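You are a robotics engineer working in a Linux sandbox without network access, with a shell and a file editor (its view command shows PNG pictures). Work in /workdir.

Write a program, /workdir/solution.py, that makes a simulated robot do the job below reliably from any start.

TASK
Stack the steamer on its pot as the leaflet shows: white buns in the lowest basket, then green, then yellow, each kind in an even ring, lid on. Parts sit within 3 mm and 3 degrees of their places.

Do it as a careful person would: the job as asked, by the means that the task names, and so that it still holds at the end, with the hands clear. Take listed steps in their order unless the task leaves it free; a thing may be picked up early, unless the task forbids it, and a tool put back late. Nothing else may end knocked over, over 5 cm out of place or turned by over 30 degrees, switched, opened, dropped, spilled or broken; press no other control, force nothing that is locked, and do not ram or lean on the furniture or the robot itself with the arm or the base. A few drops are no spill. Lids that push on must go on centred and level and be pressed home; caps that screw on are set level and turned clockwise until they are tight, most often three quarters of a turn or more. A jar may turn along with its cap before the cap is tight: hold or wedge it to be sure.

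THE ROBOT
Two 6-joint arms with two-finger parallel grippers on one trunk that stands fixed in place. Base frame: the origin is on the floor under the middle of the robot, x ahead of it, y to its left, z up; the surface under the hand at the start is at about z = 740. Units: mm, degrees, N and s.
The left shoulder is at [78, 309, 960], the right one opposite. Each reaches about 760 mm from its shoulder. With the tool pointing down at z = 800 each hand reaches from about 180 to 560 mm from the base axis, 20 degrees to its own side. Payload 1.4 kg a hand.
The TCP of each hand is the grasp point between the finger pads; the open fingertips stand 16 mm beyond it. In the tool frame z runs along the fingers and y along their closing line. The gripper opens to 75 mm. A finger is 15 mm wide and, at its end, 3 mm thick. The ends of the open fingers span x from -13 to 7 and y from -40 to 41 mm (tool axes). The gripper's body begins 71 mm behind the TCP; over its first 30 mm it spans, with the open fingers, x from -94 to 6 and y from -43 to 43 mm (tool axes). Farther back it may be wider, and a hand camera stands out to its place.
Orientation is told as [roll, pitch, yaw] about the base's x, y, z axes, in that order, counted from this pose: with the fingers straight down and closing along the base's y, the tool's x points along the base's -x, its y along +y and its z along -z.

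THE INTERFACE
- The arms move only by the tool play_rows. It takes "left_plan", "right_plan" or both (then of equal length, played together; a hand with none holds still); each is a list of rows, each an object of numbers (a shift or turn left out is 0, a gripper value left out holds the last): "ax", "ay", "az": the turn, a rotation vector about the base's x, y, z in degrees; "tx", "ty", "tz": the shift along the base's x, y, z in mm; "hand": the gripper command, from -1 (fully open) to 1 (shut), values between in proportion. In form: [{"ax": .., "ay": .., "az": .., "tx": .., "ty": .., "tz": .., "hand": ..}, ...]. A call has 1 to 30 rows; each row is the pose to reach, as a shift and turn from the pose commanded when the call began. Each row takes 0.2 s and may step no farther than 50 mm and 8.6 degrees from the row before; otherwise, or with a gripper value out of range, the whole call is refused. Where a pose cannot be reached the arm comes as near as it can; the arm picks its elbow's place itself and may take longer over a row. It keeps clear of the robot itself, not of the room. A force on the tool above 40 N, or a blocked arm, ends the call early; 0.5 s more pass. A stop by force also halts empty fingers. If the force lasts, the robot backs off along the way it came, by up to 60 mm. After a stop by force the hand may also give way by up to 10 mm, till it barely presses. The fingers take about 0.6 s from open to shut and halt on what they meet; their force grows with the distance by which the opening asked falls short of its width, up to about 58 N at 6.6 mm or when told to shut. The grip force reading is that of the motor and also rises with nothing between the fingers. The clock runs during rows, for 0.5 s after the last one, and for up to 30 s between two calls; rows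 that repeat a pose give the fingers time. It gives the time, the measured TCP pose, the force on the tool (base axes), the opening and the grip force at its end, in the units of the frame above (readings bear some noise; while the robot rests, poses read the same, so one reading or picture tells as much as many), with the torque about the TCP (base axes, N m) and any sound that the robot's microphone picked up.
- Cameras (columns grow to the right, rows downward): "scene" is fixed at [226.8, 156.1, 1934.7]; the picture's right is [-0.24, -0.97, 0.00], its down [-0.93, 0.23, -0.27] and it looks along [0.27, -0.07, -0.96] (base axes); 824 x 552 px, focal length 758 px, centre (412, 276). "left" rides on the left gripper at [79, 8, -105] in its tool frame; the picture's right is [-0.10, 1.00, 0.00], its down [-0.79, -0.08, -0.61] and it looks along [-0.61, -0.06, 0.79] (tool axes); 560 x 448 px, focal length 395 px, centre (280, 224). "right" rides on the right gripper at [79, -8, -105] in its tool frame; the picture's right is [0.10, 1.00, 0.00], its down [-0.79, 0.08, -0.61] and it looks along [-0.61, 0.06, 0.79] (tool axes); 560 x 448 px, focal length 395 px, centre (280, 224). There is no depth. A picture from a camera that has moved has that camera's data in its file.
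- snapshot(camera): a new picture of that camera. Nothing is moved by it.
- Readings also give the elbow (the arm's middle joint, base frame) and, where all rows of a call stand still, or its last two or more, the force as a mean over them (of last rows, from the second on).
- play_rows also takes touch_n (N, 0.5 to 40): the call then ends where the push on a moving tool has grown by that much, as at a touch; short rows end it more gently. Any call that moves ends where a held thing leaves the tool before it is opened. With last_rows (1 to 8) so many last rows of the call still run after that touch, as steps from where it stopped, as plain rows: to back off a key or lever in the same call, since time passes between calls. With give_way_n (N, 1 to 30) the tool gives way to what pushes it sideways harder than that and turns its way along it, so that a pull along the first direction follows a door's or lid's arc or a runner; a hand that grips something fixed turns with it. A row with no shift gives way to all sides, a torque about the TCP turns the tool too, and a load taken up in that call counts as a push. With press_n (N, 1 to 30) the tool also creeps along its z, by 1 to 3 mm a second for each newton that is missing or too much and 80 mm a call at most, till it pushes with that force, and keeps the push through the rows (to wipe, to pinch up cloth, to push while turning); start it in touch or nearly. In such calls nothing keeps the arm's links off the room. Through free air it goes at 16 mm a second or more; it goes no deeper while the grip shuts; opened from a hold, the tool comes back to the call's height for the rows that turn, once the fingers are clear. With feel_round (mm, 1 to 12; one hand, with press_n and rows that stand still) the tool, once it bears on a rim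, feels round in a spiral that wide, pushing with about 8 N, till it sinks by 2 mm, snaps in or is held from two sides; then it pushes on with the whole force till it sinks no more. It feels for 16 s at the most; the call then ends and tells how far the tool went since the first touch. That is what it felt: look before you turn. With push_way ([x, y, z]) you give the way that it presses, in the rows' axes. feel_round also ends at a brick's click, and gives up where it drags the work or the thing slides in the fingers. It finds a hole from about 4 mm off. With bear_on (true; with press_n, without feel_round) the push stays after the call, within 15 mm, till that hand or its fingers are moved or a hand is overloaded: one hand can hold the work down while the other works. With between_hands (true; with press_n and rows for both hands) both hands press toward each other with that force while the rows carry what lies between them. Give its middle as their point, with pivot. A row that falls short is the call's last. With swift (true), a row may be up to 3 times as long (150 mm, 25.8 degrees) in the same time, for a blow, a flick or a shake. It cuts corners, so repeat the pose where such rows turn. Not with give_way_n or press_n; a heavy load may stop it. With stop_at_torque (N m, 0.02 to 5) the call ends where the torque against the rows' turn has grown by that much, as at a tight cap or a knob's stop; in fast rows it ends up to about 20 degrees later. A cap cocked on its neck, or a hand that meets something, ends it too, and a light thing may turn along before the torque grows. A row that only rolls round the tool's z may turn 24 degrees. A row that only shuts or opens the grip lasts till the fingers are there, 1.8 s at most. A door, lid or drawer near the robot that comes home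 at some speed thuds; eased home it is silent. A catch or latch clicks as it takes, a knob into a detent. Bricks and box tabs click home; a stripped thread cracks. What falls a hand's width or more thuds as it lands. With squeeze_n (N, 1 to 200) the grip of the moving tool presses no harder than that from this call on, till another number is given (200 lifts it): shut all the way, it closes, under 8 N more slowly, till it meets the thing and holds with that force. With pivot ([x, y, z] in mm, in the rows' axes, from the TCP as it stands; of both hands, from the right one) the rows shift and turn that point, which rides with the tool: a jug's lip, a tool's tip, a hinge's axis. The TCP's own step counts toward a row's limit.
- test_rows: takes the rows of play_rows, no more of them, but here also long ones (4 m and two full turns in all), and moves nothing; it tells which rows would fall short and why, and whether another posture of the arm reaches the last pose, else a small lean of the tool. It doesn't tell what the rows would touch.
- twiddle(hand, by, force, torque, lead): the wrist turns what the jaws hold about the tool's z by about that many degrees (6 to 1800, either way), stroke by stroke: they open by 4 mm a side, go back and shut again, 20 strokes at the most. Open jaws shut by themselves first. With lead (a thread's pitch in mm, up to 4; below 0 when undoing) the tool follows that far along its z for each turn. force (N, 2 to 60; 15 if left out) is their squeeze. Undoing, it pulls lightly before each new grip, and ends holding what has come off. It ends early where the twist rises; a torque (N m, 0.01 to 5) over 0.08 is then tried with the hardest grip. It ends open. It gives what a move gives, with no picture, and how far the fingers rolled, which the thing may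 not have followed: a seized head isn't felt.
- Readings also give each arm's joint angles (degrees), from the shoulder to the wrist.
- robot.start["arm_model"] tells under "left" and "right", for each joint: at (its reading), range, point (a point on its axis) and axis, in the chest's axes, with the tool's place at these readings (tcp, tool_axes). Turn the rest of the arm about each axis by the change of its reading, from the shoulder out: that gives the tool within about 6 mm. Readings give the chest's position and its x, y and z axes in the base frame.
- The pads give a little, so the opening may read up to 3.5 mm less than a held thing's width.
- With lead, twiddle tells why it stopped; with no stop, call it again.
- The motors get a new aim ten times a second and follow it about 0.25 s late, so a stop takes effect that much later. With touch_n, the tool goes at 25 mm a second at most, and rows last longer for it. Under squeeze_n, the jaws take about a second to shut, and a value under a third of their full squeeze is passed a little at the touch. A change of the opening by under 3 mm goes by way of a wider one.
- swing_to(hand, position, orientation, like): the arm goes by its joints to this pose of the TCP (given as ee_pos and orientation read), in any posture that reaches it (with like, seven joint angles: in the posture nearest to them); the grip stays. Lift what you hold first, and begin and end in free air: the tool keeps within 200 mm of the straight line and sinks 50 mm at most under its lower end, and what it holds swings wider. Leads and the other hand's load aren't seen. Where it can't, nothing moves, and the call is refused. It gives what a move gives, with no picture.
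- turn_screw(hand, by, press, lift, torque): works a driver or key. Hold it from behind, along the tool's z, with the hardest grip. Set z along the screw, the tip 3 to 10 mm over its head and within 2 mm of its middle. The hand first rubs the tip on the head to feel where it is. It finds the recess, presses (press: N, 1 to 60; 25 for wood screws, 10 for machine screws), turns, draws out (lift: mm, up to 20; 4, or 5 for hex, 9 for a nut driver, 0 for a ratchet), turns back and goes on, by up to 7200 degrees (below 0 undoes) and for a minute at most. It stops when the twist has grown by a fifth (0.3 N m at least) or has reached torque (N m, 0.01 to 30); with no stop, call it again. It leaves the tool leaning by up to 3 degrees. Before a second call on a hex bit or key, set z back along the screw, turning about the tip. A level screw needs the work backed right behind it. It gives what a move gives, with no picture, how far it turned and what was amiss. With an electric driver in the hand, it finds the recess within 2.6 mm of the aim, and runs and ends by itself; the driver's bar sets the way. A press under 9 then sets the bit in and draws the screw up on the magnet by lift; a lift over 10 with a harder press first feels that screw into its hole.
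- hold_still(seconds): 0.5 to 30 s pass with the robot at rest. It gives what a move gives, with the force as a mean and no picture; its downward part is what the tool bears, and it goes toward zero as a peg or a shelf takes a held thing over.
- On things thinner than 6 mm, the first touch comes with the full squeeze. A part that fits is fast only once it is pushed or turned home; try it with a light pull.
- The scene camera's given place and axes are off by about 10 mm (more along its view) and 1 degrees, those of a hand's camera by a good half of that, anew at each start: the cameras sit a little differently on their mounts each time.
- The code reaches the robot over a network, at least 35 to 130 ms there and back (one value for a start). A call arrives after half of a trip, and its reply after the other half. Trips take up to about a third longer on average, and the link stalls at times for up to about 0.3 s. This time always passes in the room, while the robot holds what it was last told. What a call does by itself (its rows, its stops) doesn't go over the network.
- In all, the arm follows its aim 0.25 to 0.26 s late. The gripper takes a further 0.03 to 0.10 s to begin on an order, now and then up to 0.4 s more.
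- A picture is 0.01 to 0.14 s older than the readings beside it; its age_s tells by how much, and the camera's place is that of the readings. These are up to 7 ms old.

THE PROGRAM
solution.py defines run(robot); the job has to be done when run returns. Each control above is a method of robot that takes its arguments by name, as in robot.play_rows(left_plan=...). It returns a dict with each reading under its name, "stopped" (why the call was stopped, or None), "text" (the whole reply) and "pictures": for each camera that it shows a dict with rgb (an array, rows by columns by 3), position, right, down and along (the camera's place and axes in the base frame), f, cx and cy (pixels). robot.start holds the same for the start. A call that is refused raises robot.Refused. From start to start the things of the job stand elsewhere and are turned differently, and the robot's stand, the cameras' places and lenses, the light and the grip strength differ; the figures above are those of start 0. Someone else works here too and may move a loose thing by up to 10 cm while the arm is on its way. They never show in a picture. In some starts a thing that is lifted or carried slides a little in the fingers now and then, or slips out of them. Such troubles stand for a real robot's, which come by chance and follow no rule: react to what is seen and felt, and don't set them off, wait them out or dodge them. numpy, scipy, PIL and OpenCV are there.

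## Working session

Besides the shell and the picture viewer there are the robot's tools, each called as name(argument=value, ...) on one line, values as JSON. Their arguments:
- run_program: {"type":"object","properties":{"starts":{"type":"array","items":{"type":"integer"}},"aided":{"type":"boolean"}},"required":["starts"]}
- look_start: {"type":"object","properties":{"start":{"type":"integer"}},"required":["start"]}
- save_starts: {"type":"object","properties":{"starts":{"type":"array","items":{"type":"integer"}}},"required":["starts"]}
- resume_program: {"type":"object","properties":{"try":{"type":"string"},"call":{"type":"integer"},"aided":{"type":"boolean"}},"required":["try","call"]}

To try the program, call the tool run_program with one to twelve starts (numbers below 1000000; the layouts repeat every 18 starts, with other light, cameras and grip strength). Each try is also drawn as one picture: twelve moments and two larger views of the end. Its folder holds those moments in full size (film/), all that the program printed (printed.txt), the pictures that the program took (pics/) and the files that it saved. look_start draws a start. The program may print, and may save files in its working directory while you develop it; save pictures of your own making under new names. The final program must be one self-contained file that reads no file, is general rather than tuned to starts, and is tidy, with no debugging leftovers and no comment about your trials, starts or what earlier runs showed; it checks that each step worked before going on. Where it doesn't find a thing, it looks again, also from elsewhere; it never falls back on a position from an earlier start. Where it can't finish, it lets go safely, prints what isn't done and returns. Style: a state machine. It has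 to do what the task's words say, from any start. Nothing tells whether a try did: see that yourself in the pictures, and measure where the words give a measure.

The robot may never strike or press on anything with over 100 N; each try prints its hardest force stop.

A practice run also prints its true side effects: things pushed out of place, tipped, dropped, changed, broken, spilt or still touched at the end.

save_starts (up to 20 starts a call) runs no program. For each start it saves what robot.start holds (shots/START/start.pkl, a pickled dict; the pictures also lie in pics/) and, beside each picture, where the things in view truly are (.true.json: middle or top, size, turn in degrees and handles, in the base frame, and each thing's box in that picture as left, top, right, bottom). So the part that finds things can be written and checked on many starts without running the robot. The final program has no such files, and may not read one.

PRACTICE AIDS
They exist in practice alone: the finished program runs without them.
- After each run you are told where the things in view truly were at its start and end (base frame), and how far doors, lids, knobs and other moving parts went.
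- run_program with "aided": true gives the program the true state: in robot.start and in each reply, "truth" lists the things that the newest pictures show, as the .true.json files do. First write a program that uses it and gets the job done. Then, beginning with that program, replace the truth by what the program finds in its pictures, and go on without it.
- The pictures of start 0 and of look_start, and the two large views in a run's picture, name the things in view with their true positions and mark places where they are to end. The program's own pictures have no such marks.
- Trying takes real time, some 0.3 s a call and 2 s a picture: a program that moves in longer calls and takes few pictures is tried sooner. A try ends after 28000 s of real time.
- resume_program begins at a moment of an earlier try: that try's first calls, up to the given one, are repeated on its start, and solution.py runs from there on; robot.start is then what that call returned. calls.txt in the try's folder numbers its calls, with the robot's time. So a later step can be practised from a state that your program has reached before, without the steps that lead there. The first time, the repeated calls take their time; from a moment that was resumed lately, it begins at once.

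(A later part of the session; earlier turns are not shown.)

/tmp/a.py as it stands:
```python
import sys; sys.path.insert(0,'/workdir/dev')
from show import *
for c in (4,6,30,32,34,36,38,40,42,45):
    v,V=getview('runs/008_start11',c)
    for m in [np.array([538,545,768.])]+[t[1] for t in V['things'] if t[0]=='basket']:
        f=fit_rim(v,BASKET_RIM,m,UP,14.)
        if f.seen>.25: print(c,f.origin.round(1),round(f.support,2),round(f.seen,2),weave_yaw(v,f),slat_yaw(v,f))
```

View /tmp/m.png

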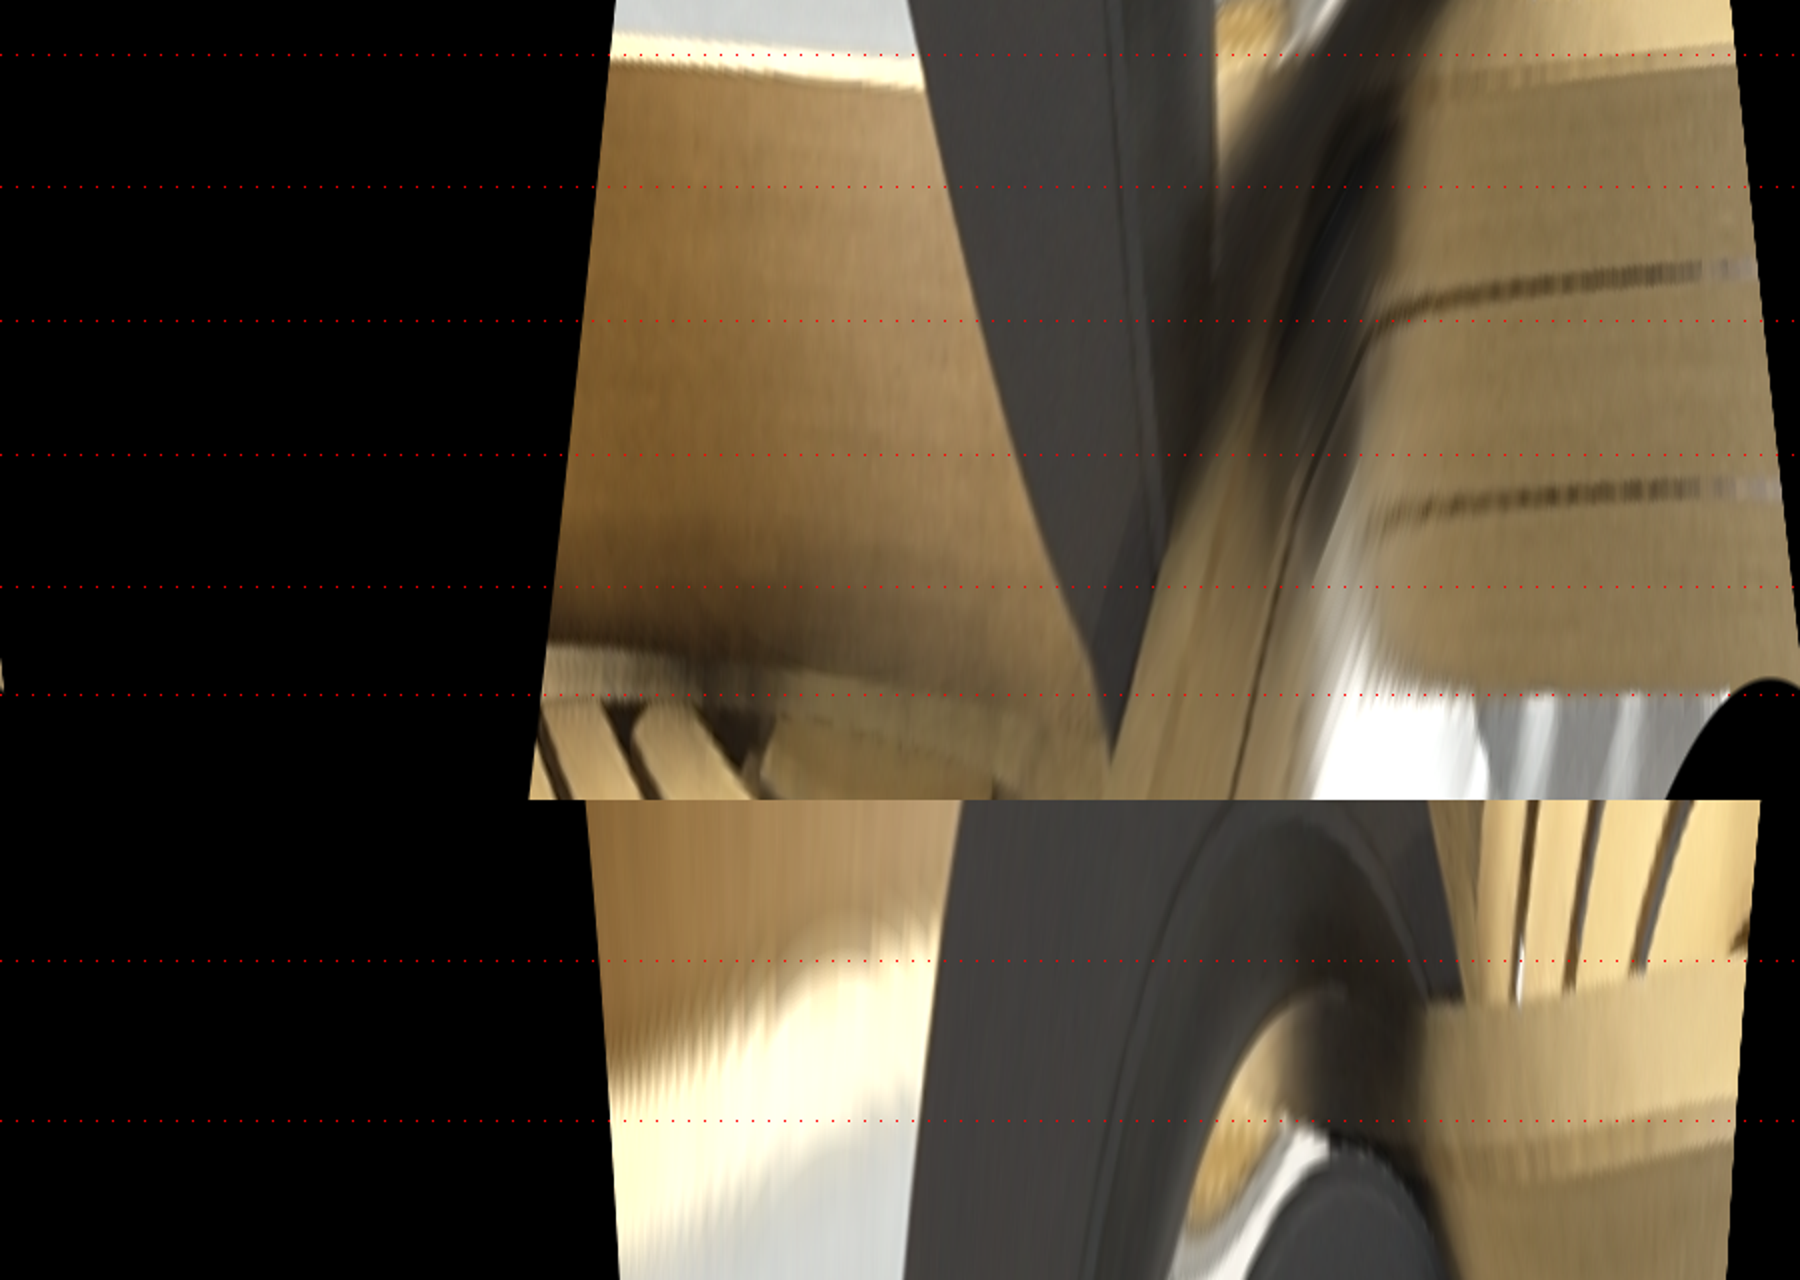

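```bash
cd /workdir; ls; wc -l dev/src/*; cat dev/src/a_head.py dev/src/b_vision.py
```

```text
dev
pics
runs
shots
solution.py
start0
  102 dev/src/a_head.py
  333 dev/src/b_vision.py
  189 dev/src/c_parts.py
  161 dev/src/d_arm.py
  215 dev/src/e_hand.py
  320 dev/src/f_world.py
  153 dev/src/g_plan.py
  430 dev/src/h_job.py
   51 dev/src/z_dev.py
 1954 total
"""Stacks a bamboo steamer on its pot and fills it as its leaflet shows.

The arms' readings are some degrees off, so every picture of a known part
refines a model of each arm's error, and every grasp and set-down is aimed
from a picture taken just before it. Units: mm, degrees, N.
"""
import cv2
import numpy as np
from scipy.spatial.transform import Rotation

UP = np.array([0.0, 0.0, 1.0])
TOOL_DOWN = np.diag([-1.0, 1.0, -1.0])
HANDS = ("left", "right")

# The parts. Outlines are (radius, height) pairs.
TABLE_Z = 740.0
TRAY_FLOOR = 4.0
POT_HEIGHT, POT_RIM = 75.0, (63.5, 81.0)
BASKET_HEIGHT, BASKET_RIM = 54.0, (64.0, 70.0)
BUN_OUTLINE = np.array([(11.1, 0), (13.8, 1.5), (15.6, 4), (16.6, 7), (16.8, 10), (16.1, 13.5),
                        (14.5, 17), (11.9, 20.6), (8.6, 23.8), (3.3, 28.7)], float)
DUMPLING_OUTLINE = np.array([(13, 0), (14.5, 2), (15.4, 7), (15.4, 25), (3, 30)], float)
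OUTLINES = {"white": BUN_OUTLINE, "green": BUN_OUTLINE, "yellow": DUMPLING_OUTLINE}
BUN_MIDDLE = 13.0
TRAY_SIDE, TRAY_HEIGHT = 300.0, 12.0
FOOT, BASKET_DEPTH = 6.0, 43.0
LID_EDGE, LID_BAR, LID_HEIGHT = 24.0, 47.0, 51.0
WEAVE_DEPTH, WEAVE_PERIOD, WEAVE_ANGLE = 2.0, 25.75, 45.0
POT_HANDLE_DROP, POT_HANDLE_TUBE = 17.2, 4.2
POT_HANDLE = dict(start=80.0, reach=107.8, half=27.9, corner=14.2)
WAISTS = {"white": 10.0, "green": 10.0, "yellow": 15.0}
RIMS = {"pot": POT_RIM, "basket": BASKET_RIM, "lid": BASKET_RIM}
MIDDLES = {"pot": POT_HEIGHT, "basket": BASKET_HEIGHT, "lid": LID_EDGE, **dict.fromkeys(OUTLINES, BUN_MIDDLE)}

# The leaflet: each basket's kind of bun, their number and their ring's radius.
LAYERS = (("white", 5, 38.2), ("green", 5, 38.2), ("yellow", 4, 34.8))

# The robot. A finger's edge is (x, thickness, z) in the tool's frame.
FINGER_EDGE = np.array([(6.1, 21.5, -45.8), (5.7, 7.5, -11.2), (6.0, 2.4, 16.1), (4.8, 0, 16),
                        (-7.9, 0, 15.8), (-45, 1.6, -29.1)])
LINK_MASSES = (1.2, 1.0, 0.5, 0.9)
ELBOW_RANGE = (6.0, 140.0)
TRUNK_FRONT, TRUNK_SIDE = 70.0, 170.0


# ---------------------------------------------------------------- geometry

def turn(rotvec):
    """Matrix of a rotation vector in degrees."""
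    return Rotation.from_rotvec(rotvec, degrees=True).as_matrix()


def about(axis, degrees):
    """Matrices of turns about the x, y or z axis."""
    a = np.radians(degrees)
    i, j = (axis + 1) % 3, (axis + 2) % 3
    matrix = np.zeros(np.shape(a) + (3, 3))
    matrix[..., axis, axis] = 1
    matrix[..., i, i] = matrix[..., j, j] = np.cos(a)
    matrix[..., j, i], matrix[..., i, j] = np.sin(a), -np.sin(a)
    return matrix


def apply(matrices, vectors):
    return (matrices @ np.asarray(vectors)[..., None])[..., 0]


def rotvec_of(matrix):
    return Rotation.from_matrix(matrix).as_rotvec(degrees=True)


def tool_axes(yaw, lean, roll=0.0):
    """Tool orientation whose fingers lean from the vertical toward the heading yaw."""
    return about(2, yaw) @ about(1, -lean) @ about(0, roll) @ TOOL_DOWN


def tilt_to(axis):
    """The least turn that takes the vertical to an axis."""
    across = np.cross(UP, axis)
    return turn(np.degrees(np.arctan2(np.linalg.norm(across), axis[2])) * unit(across + 1e-12))


def unit(v):
    return v / np.linalg.norm(v, axis=-1, keepdims=True)


def heading(degrees):
    a = np.radians(degrees)
    return np.stack([np.cos(a), np.sin(a), np.zeros_like(a)], -1)


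def bearing(v):
    return float(np.degrees(np.arctan2(v[1], v[0])))


def wrap(angle, period=360.0):
    return (angle + period / 2) % period - period / 2


def ramp(x, low, high):
    return np.clip((x - low) / (high - low), 0.0, 1.0)


# ---------------------------------------------------------------- pictures

def log_colours(rgb):
    """Brightness, red over green and green over blue, as logarithms."""
    log = np.log(cv2.GaussianBlur(rgb, (0, 0), 0.9) + 8.0)
    return np.dstack([log[..., 1], log[..., 0] - log[..., 1], log[..., 1] - log[..., 2]])


def table_grey(colours):
    """The commonest light neutral colour, which is the table's."""
    light, red, yellow = colours[::3, ::3].reshape(-1, 3).T
    neutral = (light > 4.45) & (abs(red) < 0.2) & (abs(yellow) < 0.2) & (red - yellow > -0.12)
    if neutral.sum() < 300:
        return np.array([5.0, 0.0, 0.05], np.float32)
    return np.median(np.c_[light, red, yellow][neutral], axis=0)


class View:
    """One picture with the pose of its camera."""

    def __init__(self, picture, grey=None):
        self.rgb = np.asarray(picture["rgb"], np.float32)
        self.f = picture["f"]
        self.centre = np.array([picture["cx"], picture["cy"]]) - 0.5
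        self.position = np.array(picture["position"], float)
        axes = np.c_[picture["right"], picture["down"], picture["along"]]
        self.axes = Rotation.from_matrix(axes).as_matrix()
        colours = log_colours(self.rgb)
        self.grey = table_grey(colours) if grey is None else grey
        self.colours = colours - self.grey
        self.light = np.ascontiguousarray(self.colours[..., 0])
        self.free = np.pad(np.ones(np.subtract(self.light.shape, 6), np.float32), 3)
        self._likeness = {}

    def project(self, points):
        local = (points - self.position) @ self.axes
        return local[..., :2] / np.maximum(local[..., 2:], 1.0) * self.f + self.centre

    def rays(self, pixels):
        flat = (pixels - self.centre) / self.f
        return unit(np.concatenate([flat, np.ones_like(flat[..., :1])], -1) @ self.axes.T)

    def on_plane(self, pixels, z):
        rays = self.rays(pixels)
        return self.position + rays * (z - self.position[2]) / np.minimum(rays[..., 2:], -1e-3)

    @staticmethod
    def sample(image, pixels):
        pixels = np.atleast_2d(pixels).astype(np.float32)
        grid = pixels.reshape(pixels.shape[0], -1, 2)
        values = cv2.remap(image, grid[..., 0], grid[..., 1], cv2.INTER_LINEAR)
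        return values.reshape(pixels.shape[:-1] + image.shape[2:])

    def _hull(self, points):
        pixels = np.clip(np.rint(self.project(points)), -20000, 20000).astype(np.int32)
        return cv2.fillConvexPoly(np.zeros_like(self.free), cv2.convexHull(pixels), 1.0)

    def hide(self, *hulls):
        """Leaves out of all fits what the hulls of these sets of points cover."""
        self.free = self.free * (1 - cv2.dilate(np.max([self._hull(points) for points in hulls], 0), np.ones((7, 7))))

    def keep(self, points):
        self.free = self.free * self._hull(points)

    def sees(self, points):
        """Which points fall on a part of the picture that the hand does not hide."""
        return self.sample(self.free, self.project(points)) > 0.99

    def likeness(self, kind):
        """How much each pixel looks like this kind of thing, from 0 to 1."""
        if kind not in self._likeness:
            light, red, yellow = np.moveaxis(self.colours, -1, 0)
            if kind == "green":
                like = np.minimum(ramp(yellow, 0.15, 0.38), ramp(-red, 0.02, 0.14))
            elif kind == "yellow":
                off_bamboo = yellow - 1.9 * red
                dough = ramp(off_bamboo, 0.08, 0.26) * ramp(red, -0.06, 0.0) * ramp(yellow, 0.2, 0.34)
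                like = np.maximum(dough, ramp(-off_bamboo, 0.08, 0.18) * ramp(red, 0.14, 0.22))
            elif kind == "white":
                neutral = ramp(red, -0.16, -0.04) * ramp(-red - yellow, -0.42, -0.24) * ramp(light, -1.0, -0.6)
                like = neutral * (0.3 + 0.7 * ramp(red + yellow + 0.12 * light, -0.04, 0.14))
            else:
                like = ramp(red, 0.04, 0.11) * ramp(yellow - red, 0.0, 0.08)
            self._likeness[kind] = like.astype(np.float32)
        return self._likeness[kind]


STEP = 0.5


def scan_lines(pixels, normals, reach):
    offsets = np.arange(-round(reach / STEP), round(reach / STEP) + 1) * STEP
    return offsets, pixels[:, None] + offsets[None, :, None] * normals[:, None]


def slope(profiles, sigma=1.0):
    """Smoothed derivative of sampled lines, per pixel."""
    x = np.arange(-6, 7) * STEP
    kernel = x * np.exp(-x * x / (2 * sigma * sigma))
    kernel /= (kernel * x).sum()
    return cv2.filter2D(profiles, -1, kernel[None].astype(np.float32), borderType=cv2.BORDER_REPLICATE)


def strongest(offsets, response, reach):
    """Offset and height of the best peak on each line; nearer peaks are preferred."""
    weighted = response * np.exp(-0.5 * (offsets / reach) ** 2) * (abs(offsets) <= reach)
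    peak = (response[:, 1:-1] >= response[:, :-2]) & (response[:, 1:-1] >= response[:, 2:])
    index = np.argmax(weighted[:, 1:-1] * peak, axis=1) + 1
    rows = np.arange(len(response))
    before, at, after = (response[rows, index + k] for k in (-1, 0, 1))
    shift = np.clip(0.5 * (before - after) / np.minimum(before - 2 * at + after, -1e-9), -1, 1)
    found = peak[rows, index - 1] & (abs(offsets[index]) <= reach)
    return offsets[index] + shift * STEP, at * found


def colour_edge(view, pixels, normals, reach, polarity=0):
    """The strongest colour step along each normal; polarity 1 wants it to get brighter."""
    offsets, lines = scan_lines(pixels, normals, reach + 3)
    rgb = view.sample(view.rgb, lines)
    change = slope(rgb, 0.9)
    size = np.linalg.norm(change, axis=2) / (np.linalg.norm(rgb, axis=2).mean(1, keepdims=True) + 40)
    size = size * (np.reshape(polarity, (-1, 1)) * change.sum(2) >= 0)
    found, strength = strongest(offsets, size, reach)
    clear = view.sample(view.free, pixels + found[:, None] * normals) > 0.99
    return found, ramp(strength, 0.004, 0.02) * clear


class Fit:
    """Where a round part stands in a picture, and how well its edges were found."""

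    def __init__(self, origin, axis):
        self.origin = np.array(origin, float)
        self.axis = np.array(axis, float)
        self.information = np.zeros((6, 6))
        self.support = 0.0
        self.seen = 0.0


def fit_edges(view, fit, contour, search, reaches, shift_sd, tilt_sd):
    """Moves a fit till its contour lies on the edges that search finds near it."""
    start, prior = fit.origin.copy(), 1 / np.r_[np.broadcast_to(shift_sd, 3), [np.radians(tilt_sd)] * 3] ** 2
    tilted = np.zeros(3)
    for reach in reaches:
        points, outward = contour(fit)
        pixels = view.project(points)
        local = (points - view.position) @ view.axes
        normals = unit((outward @ view.axes)[:, :2])
        pull = np.c_[normals, -(normals * local[:, :2]).sum(1) / local[:, 2]] * view.f / local[:, 2:]
        pull = pull @ view.axes.T
        jacobian = np.c_[pull, np.cross(points - fit.origin, pull)]
        offsets, quality = search(pixels, normals, reach)
        state = np.r_[fit.origin - start, tilted]
        step = np.zeros(6)
        for scale in np.geomspace(max(reach / 2, 1.0), max(reach / 5, 0.7), 4):
            weight = quality / (1 + ((offsets - jacobian @ step) / scale) ** 2) ** 2
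            information = jacobian.T @ (jacobian * weight[:, None]) / (4 * scale ** 2)
            gradient = jacobian.T @ (weight * offsets) / (4 * scale ** 2) - prior * state
            step = np.linalg.solve(information + np.diag(prior), gradient)
        fit.origin = fit.origin + step[:3]
        fit.axis = turn(np.degrees(step[3:])) @ fit.axis
        tilted += step[3:]
    visible = view.sample(view.free, pixels) > 0.99
    agree = quality * (abs(offsets - jacobian @ step) < 1.3)
    fit.information, fit.seen = information, visible.mean()
    fit.support = agree.sum() / max(visible.sum(), 1)
    return fit


# ---------------------------------------------------------------- buns

def bun_contour(view, kind, fit, count=56):
    """Points on a bun's outline as the camera sees it, with their outward normals."""
    outline = OUTLINES[kind]
    sight = fit.origin - view.position
    distance = np.linalg.norm(sight)
    sight = sight / distance
    across = unit(np.cross(sight, view.axes[:, 1]))
    angles = np.linspace(0, 2 * np.pi, count, endpoint=False)[:, None]
    outward = unit(np.cos(angles) * across + np.sin(angles) * np.cross(sight, across) - sight * 16 / distance)
    up = outward @ fit.axis
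    radial = unit(outward - up[:, None] * fit.axis + 1e-9)
    extent = np.outer((outward * radial).sum(1), outline[:, 0]) + np.outer(up, outline[:, 1])
    radius, height = outline[np.argmax(extent, axis=1)].T
    return fit.origin + radial * radius[:, None] + np.outer(height - BUN_MIDDLE, fit.axis), outward


def fit_bun(view, kind, middle, axis=UP, shift_sd=25.0, tilt_sd=0.01, reaches=None):
    like = view.likeness(kind)

    def search(pixels, normals, reach):
        offsets, lines = scan_lines(pixels, normals, reach + 3)
        found, strength = strongest(offsets, -slope(view.sample(like, lines), 1.4), reach)
        edge = pixels + found[:, None] * normals
        quality = ramp(strength, 0.012, 0.04) * (view.sample(view.free, edge) > 0.99)
        if reach > 3:
            return found, quality
        finer, sharp = colour_edge(view, edge, normals, 1.5)
        return found + finer * (sharp > 0.5), quality

    size = 17 * view.f / np.linalg.norm(middle - view.position)
    reaches = reaches or (max(0.4 * size, 5), max(0.25 * size, 4), max(0.12 * size, 3.5), 3, 3)
    return fit_edges(view, Fit(middle, axis), lambda fit: bun_contour(view, kind, fit), search,
                     reaches, shift_sd, tilt_sd)


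def bun_spots(view, kind, z, stride=3):
    """Bun-sized blobs of a kind's colour whose middles would lie at height z, best first."""
    rows, columns = view.free.shape
    pixels = np.stack(np.meshgrid(np.arange(0, columns, stride), np.arange(0, rows, stride)), -1).astype(float)
    points = view.on_plane(pixels, z)
    depth = (points - view.position) @ view.axes[:, 2]
    size = np.clip(17 * view.f / np.maximum(depth, 1), 4, 90)
    sums = cv2.integral(np.dstack([view.likeness(kind) * view.free, view.free]))

    def mean(offset, half):
        low, high = (np.clip(np.rint(pixels + (offset + side * half) * size[..., None] + 0.5).astype(int),
                             0, [columns, rows]) for side in (-1, 1))
        total = (sums[high[..., 1], high[..., 0]] + sums[low[..., 1], low[..., 0]]
                 - sums[low[..., 1], high[..., 0]] - sums[high[..., 1], low[..., 0]])
        return total[..., 0] / np.maximum(total[..., 1], 1e-3), total[..., 1] / (2 * half * size) ** 2

    inside, shown = mean(np.zeros(2), 0.62)
    around = np.sort([mean(1.45 * way[:2], 0.2)[0] for way in heading(np.arange(0, 360, 30.0))], axis=0)
    score = (inside - 0.5 * around[8] - 0.5 * around.mean(0)) * ramp(shown, 0.4, 0.9)
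    score = (score * (inside > 0.45) * (size > 4.5)).astype(np.float32)
    spots = []
    while len(spots) < 10 and score.max() > 0.09:
        at = np.unravel_index(np.argmax(score), score.shape)
        spots.append(points[at])
        score[np.linalg.norm(pixels - pixels[at], axis=-1) < 1.3 * size[at]] = 0
    return spots


def has_colour(view, kind, fit):
    """Whether the inside of a fitted outline has the kind's colours."""
    edge = view.project(bun_contour(view, kind, fit, 24)[0])
    middle = edge.mean(0)
    pixels = np.concatenate([middle + share * (edge - middle) for share in (0.25, 0.45, 0.65, 0.8)])
    pixels = pixels[view.sample(view.free, pixels) > 0.99]
    if len(pixels) < 20:
        return False
    light, red, yellow = view.sample(view.colours, pixels).T
    like = view.sample(view.likeness(kind), pixels)
    if kind == "white":
        return np.median(like) > 0.55 and np.percentile(light, 80) > -0.1
    if kind == "yellow":
        return like.mean() > 0.55 and (yellow - 1.9 * red > 0.15).mean() > 0.1
    return like.mean() > 0.7


def find_buns(view, kind, z, wanted, expected, slack=0.2, least_seen=0.55):
    """Fits of all buns of a kind that stand about height z; the expected places are tried first."""
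    fits = []
    for spot in filter(wanted, [spot for spot in expected if view.sees(spot[None]).all()]
                       + bun_spots(view, kind, z + BUN_MIDDLE)):
        if any(np.linalg.norm((spot - other.origin)[:2]) < 14 for other in fits):
            continue
        fit = fit_bun(view, kind, spot)
        if fit.support < 0.55 and fit.seen > least_seen:
            fit = fit_bun(view, kind, view.on_plane(view.project(fit.origin), spot[2]))
        nearness = np.linalg.norm(fit.origin - view.position) / np.linalg.norm(spot - view.position)
        if (fit.seen > least_seen and fit.support > 0.55 and abs(nearness - 1) < slack and has_colour(view, kind, fit)
                and all(np.linalg.norm(fit.origin - other.origin) > 20 for other in fits)):
            fits.append(fit)
    return fits


# ---------------------------------------------------------------- rims

def circle(view, fit, radius, height=0.0, count=72):
    """Points on a circle about a fit's axis, with the normals of its picture."""
    first = unit(np.cross(fit.axis, [0.3, 1.0, 0.0]))
    angles = np.linspace(0, 2 * np.pi, count, endpoint=False)[:, None]
    radial = np.cos(angles) * first + np.sin(angles) * np.cross(fit.axis, first)
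    points = fit.origin + radius * radial + height * fit.axis
    outward = unit(np.cross(np.cross(fit.axis, radial), points - view.position))
    return points, outward * np.sign(((points - fit.origin - height * fit.axis) * outward).sum(1, keepdims=True))


def fit_rim(view, radii, middle, axis=UP, reach=10.0, shift_sd=20.0, tilt_sd=4.0):
    """Fits a flat light ring: roughly by both its edges at once, then by each of them."""
    fit = Fit(middle, axis)

    def band(pixels, normals, reach):
        width = ((view.project(circle(view, fit, radii[1])[0]) - pixels) * normals).sum(1)
        offsets, lines = scan_lines(pixels, normals, reach + 3)
        beyond = lines + (width[:, None] * normals)[:, None]
        rise = np.tanh(slope(view.sample(view.light, lines), 1.2) / 0.06)
        fall = np.tanh(np.linalg.norm(slope(view.sample(view.colours, beyond), 1.2), axis=2) / 0.06)
        found, strength = strongest(offsets, (rise + 0.6 * fall) * view.sample(view.free, lines), reach)
        return found, ramp(strength, 0.4, 1.1)

    fit_edges(view, fit, lambda fit: circle(view, fit, radii[0]), band,
              (reach, reach, max(reach / 2, 4), 4), shift_sd, tilt_sd)
    return fit_rim_edges(view, radii, fit, (2.5, 2, 2), shift_sd, tilt_sd)


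def fit_rim_edges(view, radii, fit, reaches, shift_sd, tilt_sd):
    def both(fit):
        return [np.concatenate(pair) for pair in zip(*(circle(view, fit, radius) for radius in radii))]

    def edges(pixels, normals, reach):
        return colour_edge(view, pixels, normals, reach, np.arange(len(pixels)) < len(pixels) // 2)

    return fit_edges(view, fit, both, edges, reaches, shift_sd, tilt_sd)


def rim_spots(view, radii, z, around, span, count, cell=2.5):
    """Places within span of a point where such a ring may lie at height z, best first."""
    steps = np.arange(-span - 95, span + 95, cell)
    points = np.stack(np.broadcast_arrays(around[0] + steps[None], around[1] + steps[:, None], z), -1)
    pixels = view.project(points)
    light = cv2.GaussianBlur(view.sample(view.light, pixels), (0, 0), 0.7)
    free = cv2.erode(view.sample(view.free, pixels), np.ones((5, 5)))
    slopes = np.stack(np.gradient(light)[::-1])
    slopes *= free / (np.hypot(*slopes) + 0.04)
    grid = np.stack(np.meshgrid(*[np.arange(-38, 39) * cell] * 2))
    radius = np.hypot(*grid) + 1e-6
    score = np.zeros_like(light)
    for scale in (0.9, 0.95, 1.0, 1.05, 1.1):
        ring = sum(sign * np.exp(-0.5 * ((radius - r * scale) / 2.0) ** 2) for sign, r in zip((1, -0.7), radii))
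        kernel = (grid / radius * ring / abs(ring).sum()).astype(np.float32)
        score = np.maximum(score, sum(cv2.filter2D(slopes[k], -1, kernel[k], borderType=cv2.BORDER_CONSTANT)
                                      for k in (0, 1)))
    score[np.linalg.norm(points[..., :2] - around[:2], axis=-1) > span] = 0
    spots = []
    while len(spots) < count and score.max() > 0.06:
        at = np.unravel_index(np.argmax(score), score.shape)
        spots.append(points[at])
        score[np.linalg.norm(points - points[at], axis=-1) < 14] = 0
    return spots
```

```bash
cd /workdir; cat dev/src/c_parts.py dev/src/d_arm.py
```

```text
# ---------------------------------------------------------------- fingers, handles and slats

def fit_shape(view, shape, start, spread, reaches, polarity=1):
    """Fits numbers that give edge pixels and their normals; returns them with the share of edges found."""
    values, nudges = np.array(start, float), np.eye(len(start)) * 1e-2
    prior = 1 / np.square(spread)
    for reach in reaches:
        pixels, normals = shape(values)
        jacobian = np.stack([((shape(values + nudge)[0] - pixels) * normals).sum(1) for nudge in nudges], 1) / 1e-2
        offsets, quality = colour_edge(view, pixels, normals, reach, polarity)
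        step = np.zeros(len(values))
        for scale in np.geomspace(max(reach / 2, 1.0), max(reach / 5, 0.6), 4):
            weight = quality / (1 + ((offsets - jacobian @ step) / scale) ** 2) ** 2 / (2 * scale ** 2)
            step = np.linalg.solve(jacobian.T @ (jacobian * weight[:, None]) + np.diag(prior),
                                   jacobian.T @ (weight * offsets) - prior * (values - start))
        values = values + step
    return values, float(np.mean(quality * (abs(offsets - jacobian @ step) < 1.3)))


def along(corners, counts):
    """Points spread over the sides of an open polygon, with each side's direction."""
    shares = [np.arange(1, count + 1)[:, None] / (count + 1) for count in counts]
    sides = np.diff(corners, axis=0)
    points = np.vstack([corner + share * side for corner, share, side in zip(corners, shares, sides)])
    return points, np.repeat(unit(sides), counts, axis=0)


def finger_edges(width):
    halves = [along(FINGER_EDGE * [1, side, 1] + [0, side * width / 2, 0], (10, 8, 2, 4, 8)) for side in (1, -1)]
    return np.vstack([halves[0][0], halves[1][0]]), np.vstack([halves[0][1], -halves[1][1]])


def fit_mount(view, width):
    """A camera's true place and axes on its hand, from a view posed in the tool's frame."""
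    points, directions = finger_edges(width)

    def shape(values):
        moved = [view.project(p @ turn(values[3:]).T + values[:3]) for p in (points, points + 0.01 * directions)]
        return moved[0], unit(moved[1] - moved[0])[:, ::-1] * [-1, 1]

    normals, light = shape(np.zeros(6))[1], view.light
    wide, deep = np.arange(-18, 18.1, 0.9), np.arange(-15, 15.1, 2.5)
    shifts = np.stack(np.meshgrid(wide, wide, deep), -1).reshape(-1, 3) @ view.axes.T
    pixels = view.project(points + shifts[:, None])
    contrast = np.tanh(2 * (view.sample(light, pixels + 3 * normals) - view.sample(light, pixels - 3 * normals)))
    start = np.r_[shifts[np.argmax(contrast.sum(1))], 0, 0, 0]
    values, support = fit_shape(view, shape, start, (5, 5, 5, 0.4, 0.4, 0.4), (7, 4, 3, 2, 2))
    return (view.position - values[:3]) @ turn(values[3:]), turn(values[3:]).T @ view.axes, support


def hand_hulls(width):
    """Convex sets of tool points that cover what a hand's camera sees of the hand."""
    waist = [(6, 7.5, -11), (6, 0, -11), (-30, 0, -11)]
    root = [(6, 22, -46), (6, 0, -46), (-45, 0, -29), (-45, 12, -35), (6, 26, -75), (6, 0, -75)]
    fingers = [np.vstack([part, waist]) * [1, side, 1] + [0, side * width / 2, 0]
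               for part in (FINGER_EDGE[2:5], root) for side in (1, -1)]
    body = np.array([(x, y, z) for x, z in ((-62, -32), (-62, -85), (6, -85)) for y in (-90, 90)], float)
    return fingers + [body]


def tube_edges(view, points, directions, radius):
    """Both edges of a tube in the picture, with their outward normals."""
    outward = unit(np.cross(directions, points - view.position))
    points, outward = np.vstack([points, points]), np.vstack([outward, -outward])
    pixels = view.project(points + radius * outward)
    return pixels, unit(view.project(points + (radius + 0.1) * outward) - pixels)


def tube_contrast(view, points, directions, radius):
    """How much darker than its surroundings a tube is just inside both its edges, up to 1."""
    pixels, normals = tube_edges(view, points, directions, radius)
    outside, inside = (view.sample(view.light, pixels + side * normals) for side in (2.0, -2.0))
    return np.tanh((outside - inside) / 0.12).reshape(2, -1).min(0)


def bow(start, reach, half, corner):
    """The middle line of a U-shaped handle that reaches along x, with its directions."""
    bends = np.arange(15, 90, 15.0)
    points = np.vstack([np.linspace([start, half, 0], [reach - corner, half, 0], 6),
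                        [reach - corner, half - corner, 0] + corner * heading(90 - bends),
                        np.linspace([reach, half - corner, 0], [reach, 0, 0], 4)[:-1]])
    ways = heading(-np.r_[np.zeros(6), bends, np.full(3, 90.0)])
    return [np.vstack([v, v * [1, -1, 1]]) for v in (points, ways)]


def pot_yaw(view, fit):
    """Heading of the line through the pot's handles, or None where they do not show."""
    line, directions = (np.vstack([v, v * [-1, -1, 1]]) for v in bow(**POT_HANDLE))

    def placed(yaw):
        points = fit.origin + line @ about(2, yaw).T - POT_HANDLE_DROP * UP
        over_rim = view.on_plane(view.project(points), fit.origin[2]) - fit.origin
        shown = view.sees(points) & (np.linalg.norm(over_rim, axis=1) > POT_RIM[1] + 5)
        return points, directions @ about(2, yaw).T, shown

    def outlined(yaw):
        points, ways, shown = placed(yaw)
        return (tube_contrast(view, points, ways, POT_HANDLE_TUBE) * shown).sum()

    yaw = max(np.arange(0, 180, 1.0), key=outlined)
    shown = placed(yaw)[2]
    if outlined(yaw) < 6.0 or shown.sum() < 20:
        return None

    def shape(values):
        points, ways, _ = placed(values[0])
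        return tube_edges(view, points[shown], ways[shown], values[1])

    values, support = fit_shape(view, shape, (yaw, POT_HANDLE_TUBE), (2.0, 0.2), (3, 2, 2))
    return values[0] if support > 0.5 else None


def pattern(view, fit, depth, shows):
    """Places on a disc that lies some depth under a rim, and the fine detail of their colours.

    shows picks places, given a function that tells how far from the axis their sight lines pass a height.
    """
    steps = np.arange(-56, 56.1, 0.8)
    grid = np.stack(np.broadcast_arrays(steps[None], steps[:, None], -depth), -1)
    level = tilt_to(fit.axis)
    points, eye = fit.origin + grid @ level.T, (view.position - fit.origin) @ level

    def passing(height):
        return np.linalg.norm((grid + (eye - grid) * (height + depth) / (eye[2] + depth))[..., :2], axis=-1)

    shown = view.sees(points) & shows(passing)
    values = view.sample(view.colours, view.project(points)) * shown[..., None]
    smooth, weight = (cv2.GaussianBlur(image.astype(np.float32), (0, 0), 10) for image in (values, shown))
    return grid[shown], (values - smooth / (weight[..., None] + 1e-6))[shown].T


def across_stripes(places, detail):
    """The heading across parallel stripes, and the share of the detail that they make up."""
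    def striped(yaw):
        across = places @ heading(yaw) + 60
        low, part = across.astype(int), across % 1
        sums, counts = (np.bincount(low, w * (1 - part), 122) + np.bincount(low + 1, w * part, 122)
                        for w in (detail, 1.0))
        return (sums ** 2 / (counts + 3)).sum() / (detail ** 2).sum()

    yaw = max(np.arange(0, 180, 3.0), key=striped)
    near = np.arange(-3, 3.1, 0.5)
    yaw += max(near, key=lambda step: striped(yaw + step))
    curve = np.polyfit(near / 2, [striped(yaw + step) for step in near / 2], 2)
    return yaw + float(np.clip(-curve[1] / (2 * min(curve[0], -1e-9)), -1, 1)), curve[2]


def slat_yaw(view, fit):
    """Heading across a basket's slats, or None where they do not show."""
    places, (light, _, _) = pattern(view, fit, BASKET_DEPTH,
                                    lambda passing: (passing(-BASKET_DEPTH) < 52) & (passing(0) < 60))
    if len(places) < 3500:
        return None
    yaw, share = across_stripes(places, np.tanh(light / 0.3))
    return yaw if share > 0.6 else None


def weave_yaw(view, fit):
    """Heading across the lid's handle, from the diagonals of its weave, or None where there is no weave."""
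    places, (light, _, yellow) = pattern(view, fit, WEAVE_DEPTH, lambda passing: (passing(-WEAVE_DEPTH) < 56) & (
        np.min([passing(height) for height in (0, 12, 26)], axis=0) > 26))
    if len(places) < 2000 or light.std() > 0.13:
        return None
    yaw, share = across_stripes(places, yellow)
    wave = abs(np.mean(yellow * np.exp(2j * np.pi * (places @ heading(yaw)) / WEAVE_PERIOD))) / yellow.std()
    return yaw - WEAVE_ANGLE if share > 0.3 and wave > 0.36 else None


YAW_FINDERS = {"pot": pot_yaw, "basket": slat_yaw, "lid": weave_yaw}


def fit_held(view, kind, middle, axis):
    """Fits the rim and the wall's lower edge of a basket or lid that is near the camera and partly out of view."""
    count = 120
    rings = [(BASKET_RIM[0], 0), (BASKET_RIM[1], 0), (BASKET_RIM[1], FOOT - MIDDLES[kind])]

    def contour(fit):
        return [np.concatenate(parts) for parts in zip(*(circle(view, fit, *ring, count) for ring in rings))]

    points, ring = contour(Fit(middle, axis))[0], np.repeat(np.arange(3), count)
    radial = np.cross(np.cross(axis, points - middle), axis)
    facing = (unit(radial) * unit(view.position - points)).sum(1) > 0.05
    used = ((ring < 2) | facing) & ((points - view.position) @ view.axes[:, 2] > 20)
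    polarity = np.where(ring == 0, 1, -1 * ((ring == 1) & facing))[used]
    return fit_edges(view, Fit(middle, axis), lambda fit: [part[used] for part in contour(fit)],
                     lambda pixels, normals, reach: colour_edge(view, pixels, normals, reach, polarity),
                     (14, 10, 6, 4, 3, 2.5), (2.0, 0.7, 2.0), 2.0)


# ---------------------------------------------------------------- the arms

class Kinematics:
    """An arm as a swing, three pitch joints, a side joint and a roll; works on arrays of poses."""

    def __init__(self, model, chest):
        used = [0, 1, 3, 4, 5, 6]
        points = np.array(model["point"])[used] + chest
        axes = unit(np.array(model["axis"])[used])
        tool = Rotation.from_matrix(np.array(model["tool_axes"]).T).as_matrix()
        tcp = np.array(model["tcp"]) + chest
        wrist = points[4] + axes[4] * ((points[5] - points[4]) @ axes[4])
        self.base = np.r_[points[0, :2], points[1, 2]]
        self.shoulder = np.linalg.norm(points[1] - self.base)
        self.links = np.linalg.norm(np.diff(np.vstack([points[1:4], wrist]), axis=0), axis=1)
        self.tcp = (tcp - wrist) @ tool
        angles = self.angles(tcp, tool)[0]
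        swung = about(2, angles[0])
        own = [UP] + [swung[:, 1]] * 3 + [swung @ about(1, angles[1:4].sum())[:, 0], tool[:, 2]]
        travel = np.array(model["range"])[used] - np.array(model["at"])[used, None]
        self.limits = np.sort(angles[:, None] + np.sign((axes * own).sum(1))[:, None] * travel)
        self.limits += [2.0, -2.0]
        self.limits[2] = ELBOW_RANGE

    def angles(self, position, axes):
        """The joint angles for a tool pose, and the millimetres of reach that are left."""
        wrist = position - axes @ self.tcp - self.base
        swing = np.degrees(np.arctan2(wrist[..., 1], wrist[..., 0]))
        local = about(2, -swing) @ axes
        pitch = np.arctan2(local[..., 0, 2], local[..., 2, 2]) % (2 * np.pi)
        upper, fore, last = self.links
        out = np.hypot(wrist[..., 0], wrist[..., 1]) - self.shoulder - last * np.sin(pitch)
        up = wrist[..., 2] - last * np.cos(pitch)
        span = np.hypot(out, up)
        bend = np.arccos(np.clip((span ** 2 - upper ** 2 - fore ** 2) / (2 * upper * fore), -1, 1))
        lift = np.arctan2(out, up) - np.arctan2(fore * np.sin(bend), upper + fore * np.cos(bend))
        others = [lift, bend, pitch - lift - bend, -np.arcsin(local[..., 1, 2]),
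                  np.arctan2(local[..., 1, 0], local[..., 1, 1])]
        return np.stack([swing] + [np.degrees(a) for a in others], -1), upper + fore - span

    def chain(self, angles):
        """Shoulder, elbow, forearm's end, wrist and TCP, with the tool's axes."""
        swung = about(2, angles[..., 0])
        points = [self.base + self.shoulder * swung[..., 0]]
        for k, length in enumerate(self.links):
            link = swung @ about(1, angles[..., 1:k + 2].sum(-1))
            points.append(points[-1] + length * link[..., 2])
        axes = link @ about(0, angles[..., 4]) @ about(2, angles[..., 5])
        return np.stack(points + [points[-1] + axes @ self.tcp], -2), axes

    def weights(self, angles):
        """The torques of the arm's own weight on the pitch and side joints, in N m."""
        points, axes = self.chain(angles)
        shoulder, elbow, end, wrist, _ = np.moveaxis(points, -2, 0)
        middles = [(shoulder + elbow) / 2, (elbow + end) / 2, wrist, wrist + 75 * axes[..., 2]]
        swung = about(2, angles[..., 0])
        side = (swung @ about(1, angles[..., 1:4].sum(-1)))[..., 0]
        joints = [(shoulder, swung[..., 1]), (elbow, swung[..., 1]), (end, swung[..., 1]), (wrist, side)]
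        return np.stack([sum((np.cross(middle - point, -0.0098 * mass * UP) * axis).sum(-1)
                             for middle, mass in list(zip(middles, LINK_MASSES))[k:])
                         for k, (point, axis) in enumerate(joints)], -1)


class Belief:
    """A Kalman filter over the arms' errors and the places of the things."""

    def __init__(self):
        self.mean, self.cov = np.zeros(0), np.zeros((0, 0))

    def add(self, mean, spread):
        indices = len(self.mean) + np.arange(len(mean))
        self.mean, self.cov = np.r_[self.mean, mean], np.pad(self.cov, (0, len(mean)))
        self.loosen(indices, spread)
        return indices

    def loosen(self, indices, spread):
        self.cov[indices, indices] += np.square(spread)

    def fade(self, indices, kept, spread):
        """Forgets part of what is known of errors that wander."""
        self.mean[indices] *= kept
        self.cov[indices] *= kept[:, None]
        self.cov[:, indices] *= kept
        self.loosen(indices, spread * np.sqrt(1 - kept ** 2))

    def correct(self, indices, misfit, noise, gate=np.inf):
        """Takes in a measurement unless its surprise, which is returned, passes the gate.

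        misfit maps rows of the indexed values to rows of differences that should be zero.
        """
        start = values = self.mean[indices]
        nudges = np.vstack([np.zeros(len(indices)), 1e-3 * np.eye(len(indices))])
        for _ in range(2):
            rows = misfit(values + nudges)
            slopes = (rows[1:] - rows[0]).T / 1e-3
            error = rows[0] + slopes @ (start - values)
            shared = self.cov[:, indices] @ slopes.T
            weight = np.linalg.inv(slopes @ shared[indices] + noise)
            step = -shared @ weight @ error
            values = start + step[indices]
        surprise = float(error @ weight @ error)
        if surprise < gate:
            self.mean = self.mean + step
            self.cov = self.cov - shared @ weight @ shared.T
            self.cov = (self.cov + self.cov.T) / 2
        return surprise


class ArmModel:
    """Where a tool truly is, given its joint readings and the believed errors.

    The errors are joint offsets, their wandering part, sag per N m, the mount's
    tilt and shift, and a twist of the tool.
    """

    WANDER = np.array([0.07, 0.07, 0.09, 0.13, 0.13, 0.13])

    def __init__(self, kinematics, belief, angles):
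        self.kinematics, self.belief, self.angles_seen = kinematics, belief, angles
        self.indices = belief.add(np.r_[np.zeros(12), 0.1, 0.2, 0.7, 0.7, np.zeros(8)],
                                  np.r_[2.5, 2.5, 2.5, 3.5, 2.5, 2.5, self.WANDER, 0.1, 0.15, 0.5, 0.5,
                                        0.6, 1.0, 25, 25, 25, 0.6, 0.6, 0.6])
        read = kinematics.chain(angles)[0][-1]
        belief.correct(self.indices, lambda errors: self.tool(angles, errors)[0] - read, 12.0 ** 2 * np.eye(3))

    def arrive(self, angles):
        self.belief.fade(self.indices[6:12], np.exp(-(abs(angles - self.angles_seen) + 0.3) / 15), self.WANDER)
        self.angles_seen = angles

    @staticmethod
    def _frames(errors):
        return (about(0, errors[..., 16]) @ about(1, errors[..., 17]),
                about(0, errors[..., 21]) @ about(1, errors[..., 22]) @ about(2, errors[..., 23]))

    def links(self, angles, errors=None):
        """The true points of the chain and the true axes of the tool."""
        errors = self.belief.mean[self.indices] if errors is None else errors
        true = angles + errors[..., :6] + errors[..., 6:12]
        true[..., 1:5] += errors[..., 12:16] * self.kinematics.weights(angles)
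        points, axes = self.kinematics.chain(true)
        (tilt, twist), base = self._frames(errors), self.kinematics.base
        return base + (points - base) @ np.swapaxes(tilt, -1, -2) + errors[..., None, 18:21], tilt @ axes @ twist

    def tool(self, angles, errors=None):
        points, axes = self.links(angles, errors)
        return points[..., -1, :], axes

    def solve(self, position, axes):
        """The readings at which the tool truly has a pose, and the room left to reach and joint limits."""
        errors, kinematics = self.belief.mean[self.indices], self.kinematics
        tilt, twist = self._frames(errors)
        true, spare = kinematics.angles(kinematics.base + (position - errors[18:21] - kinematics.base) @ tilt,
                                        tilt.T @ axes @ twist.T)
        sagged = true - errors[:6] - errors[6:12]
        angles = sagged.copy()
        for _ in range(2):
            angles[..., 1:5] = sagged[..., 1:5] - errors[12:16] * kinematics.weights(angles)
        room = np.minimum(angles - kinematics.limits[:, 0], kinematics.limits[:, 1] - angles)
        return angles, np.minimum(spare, room.min(-1))
```

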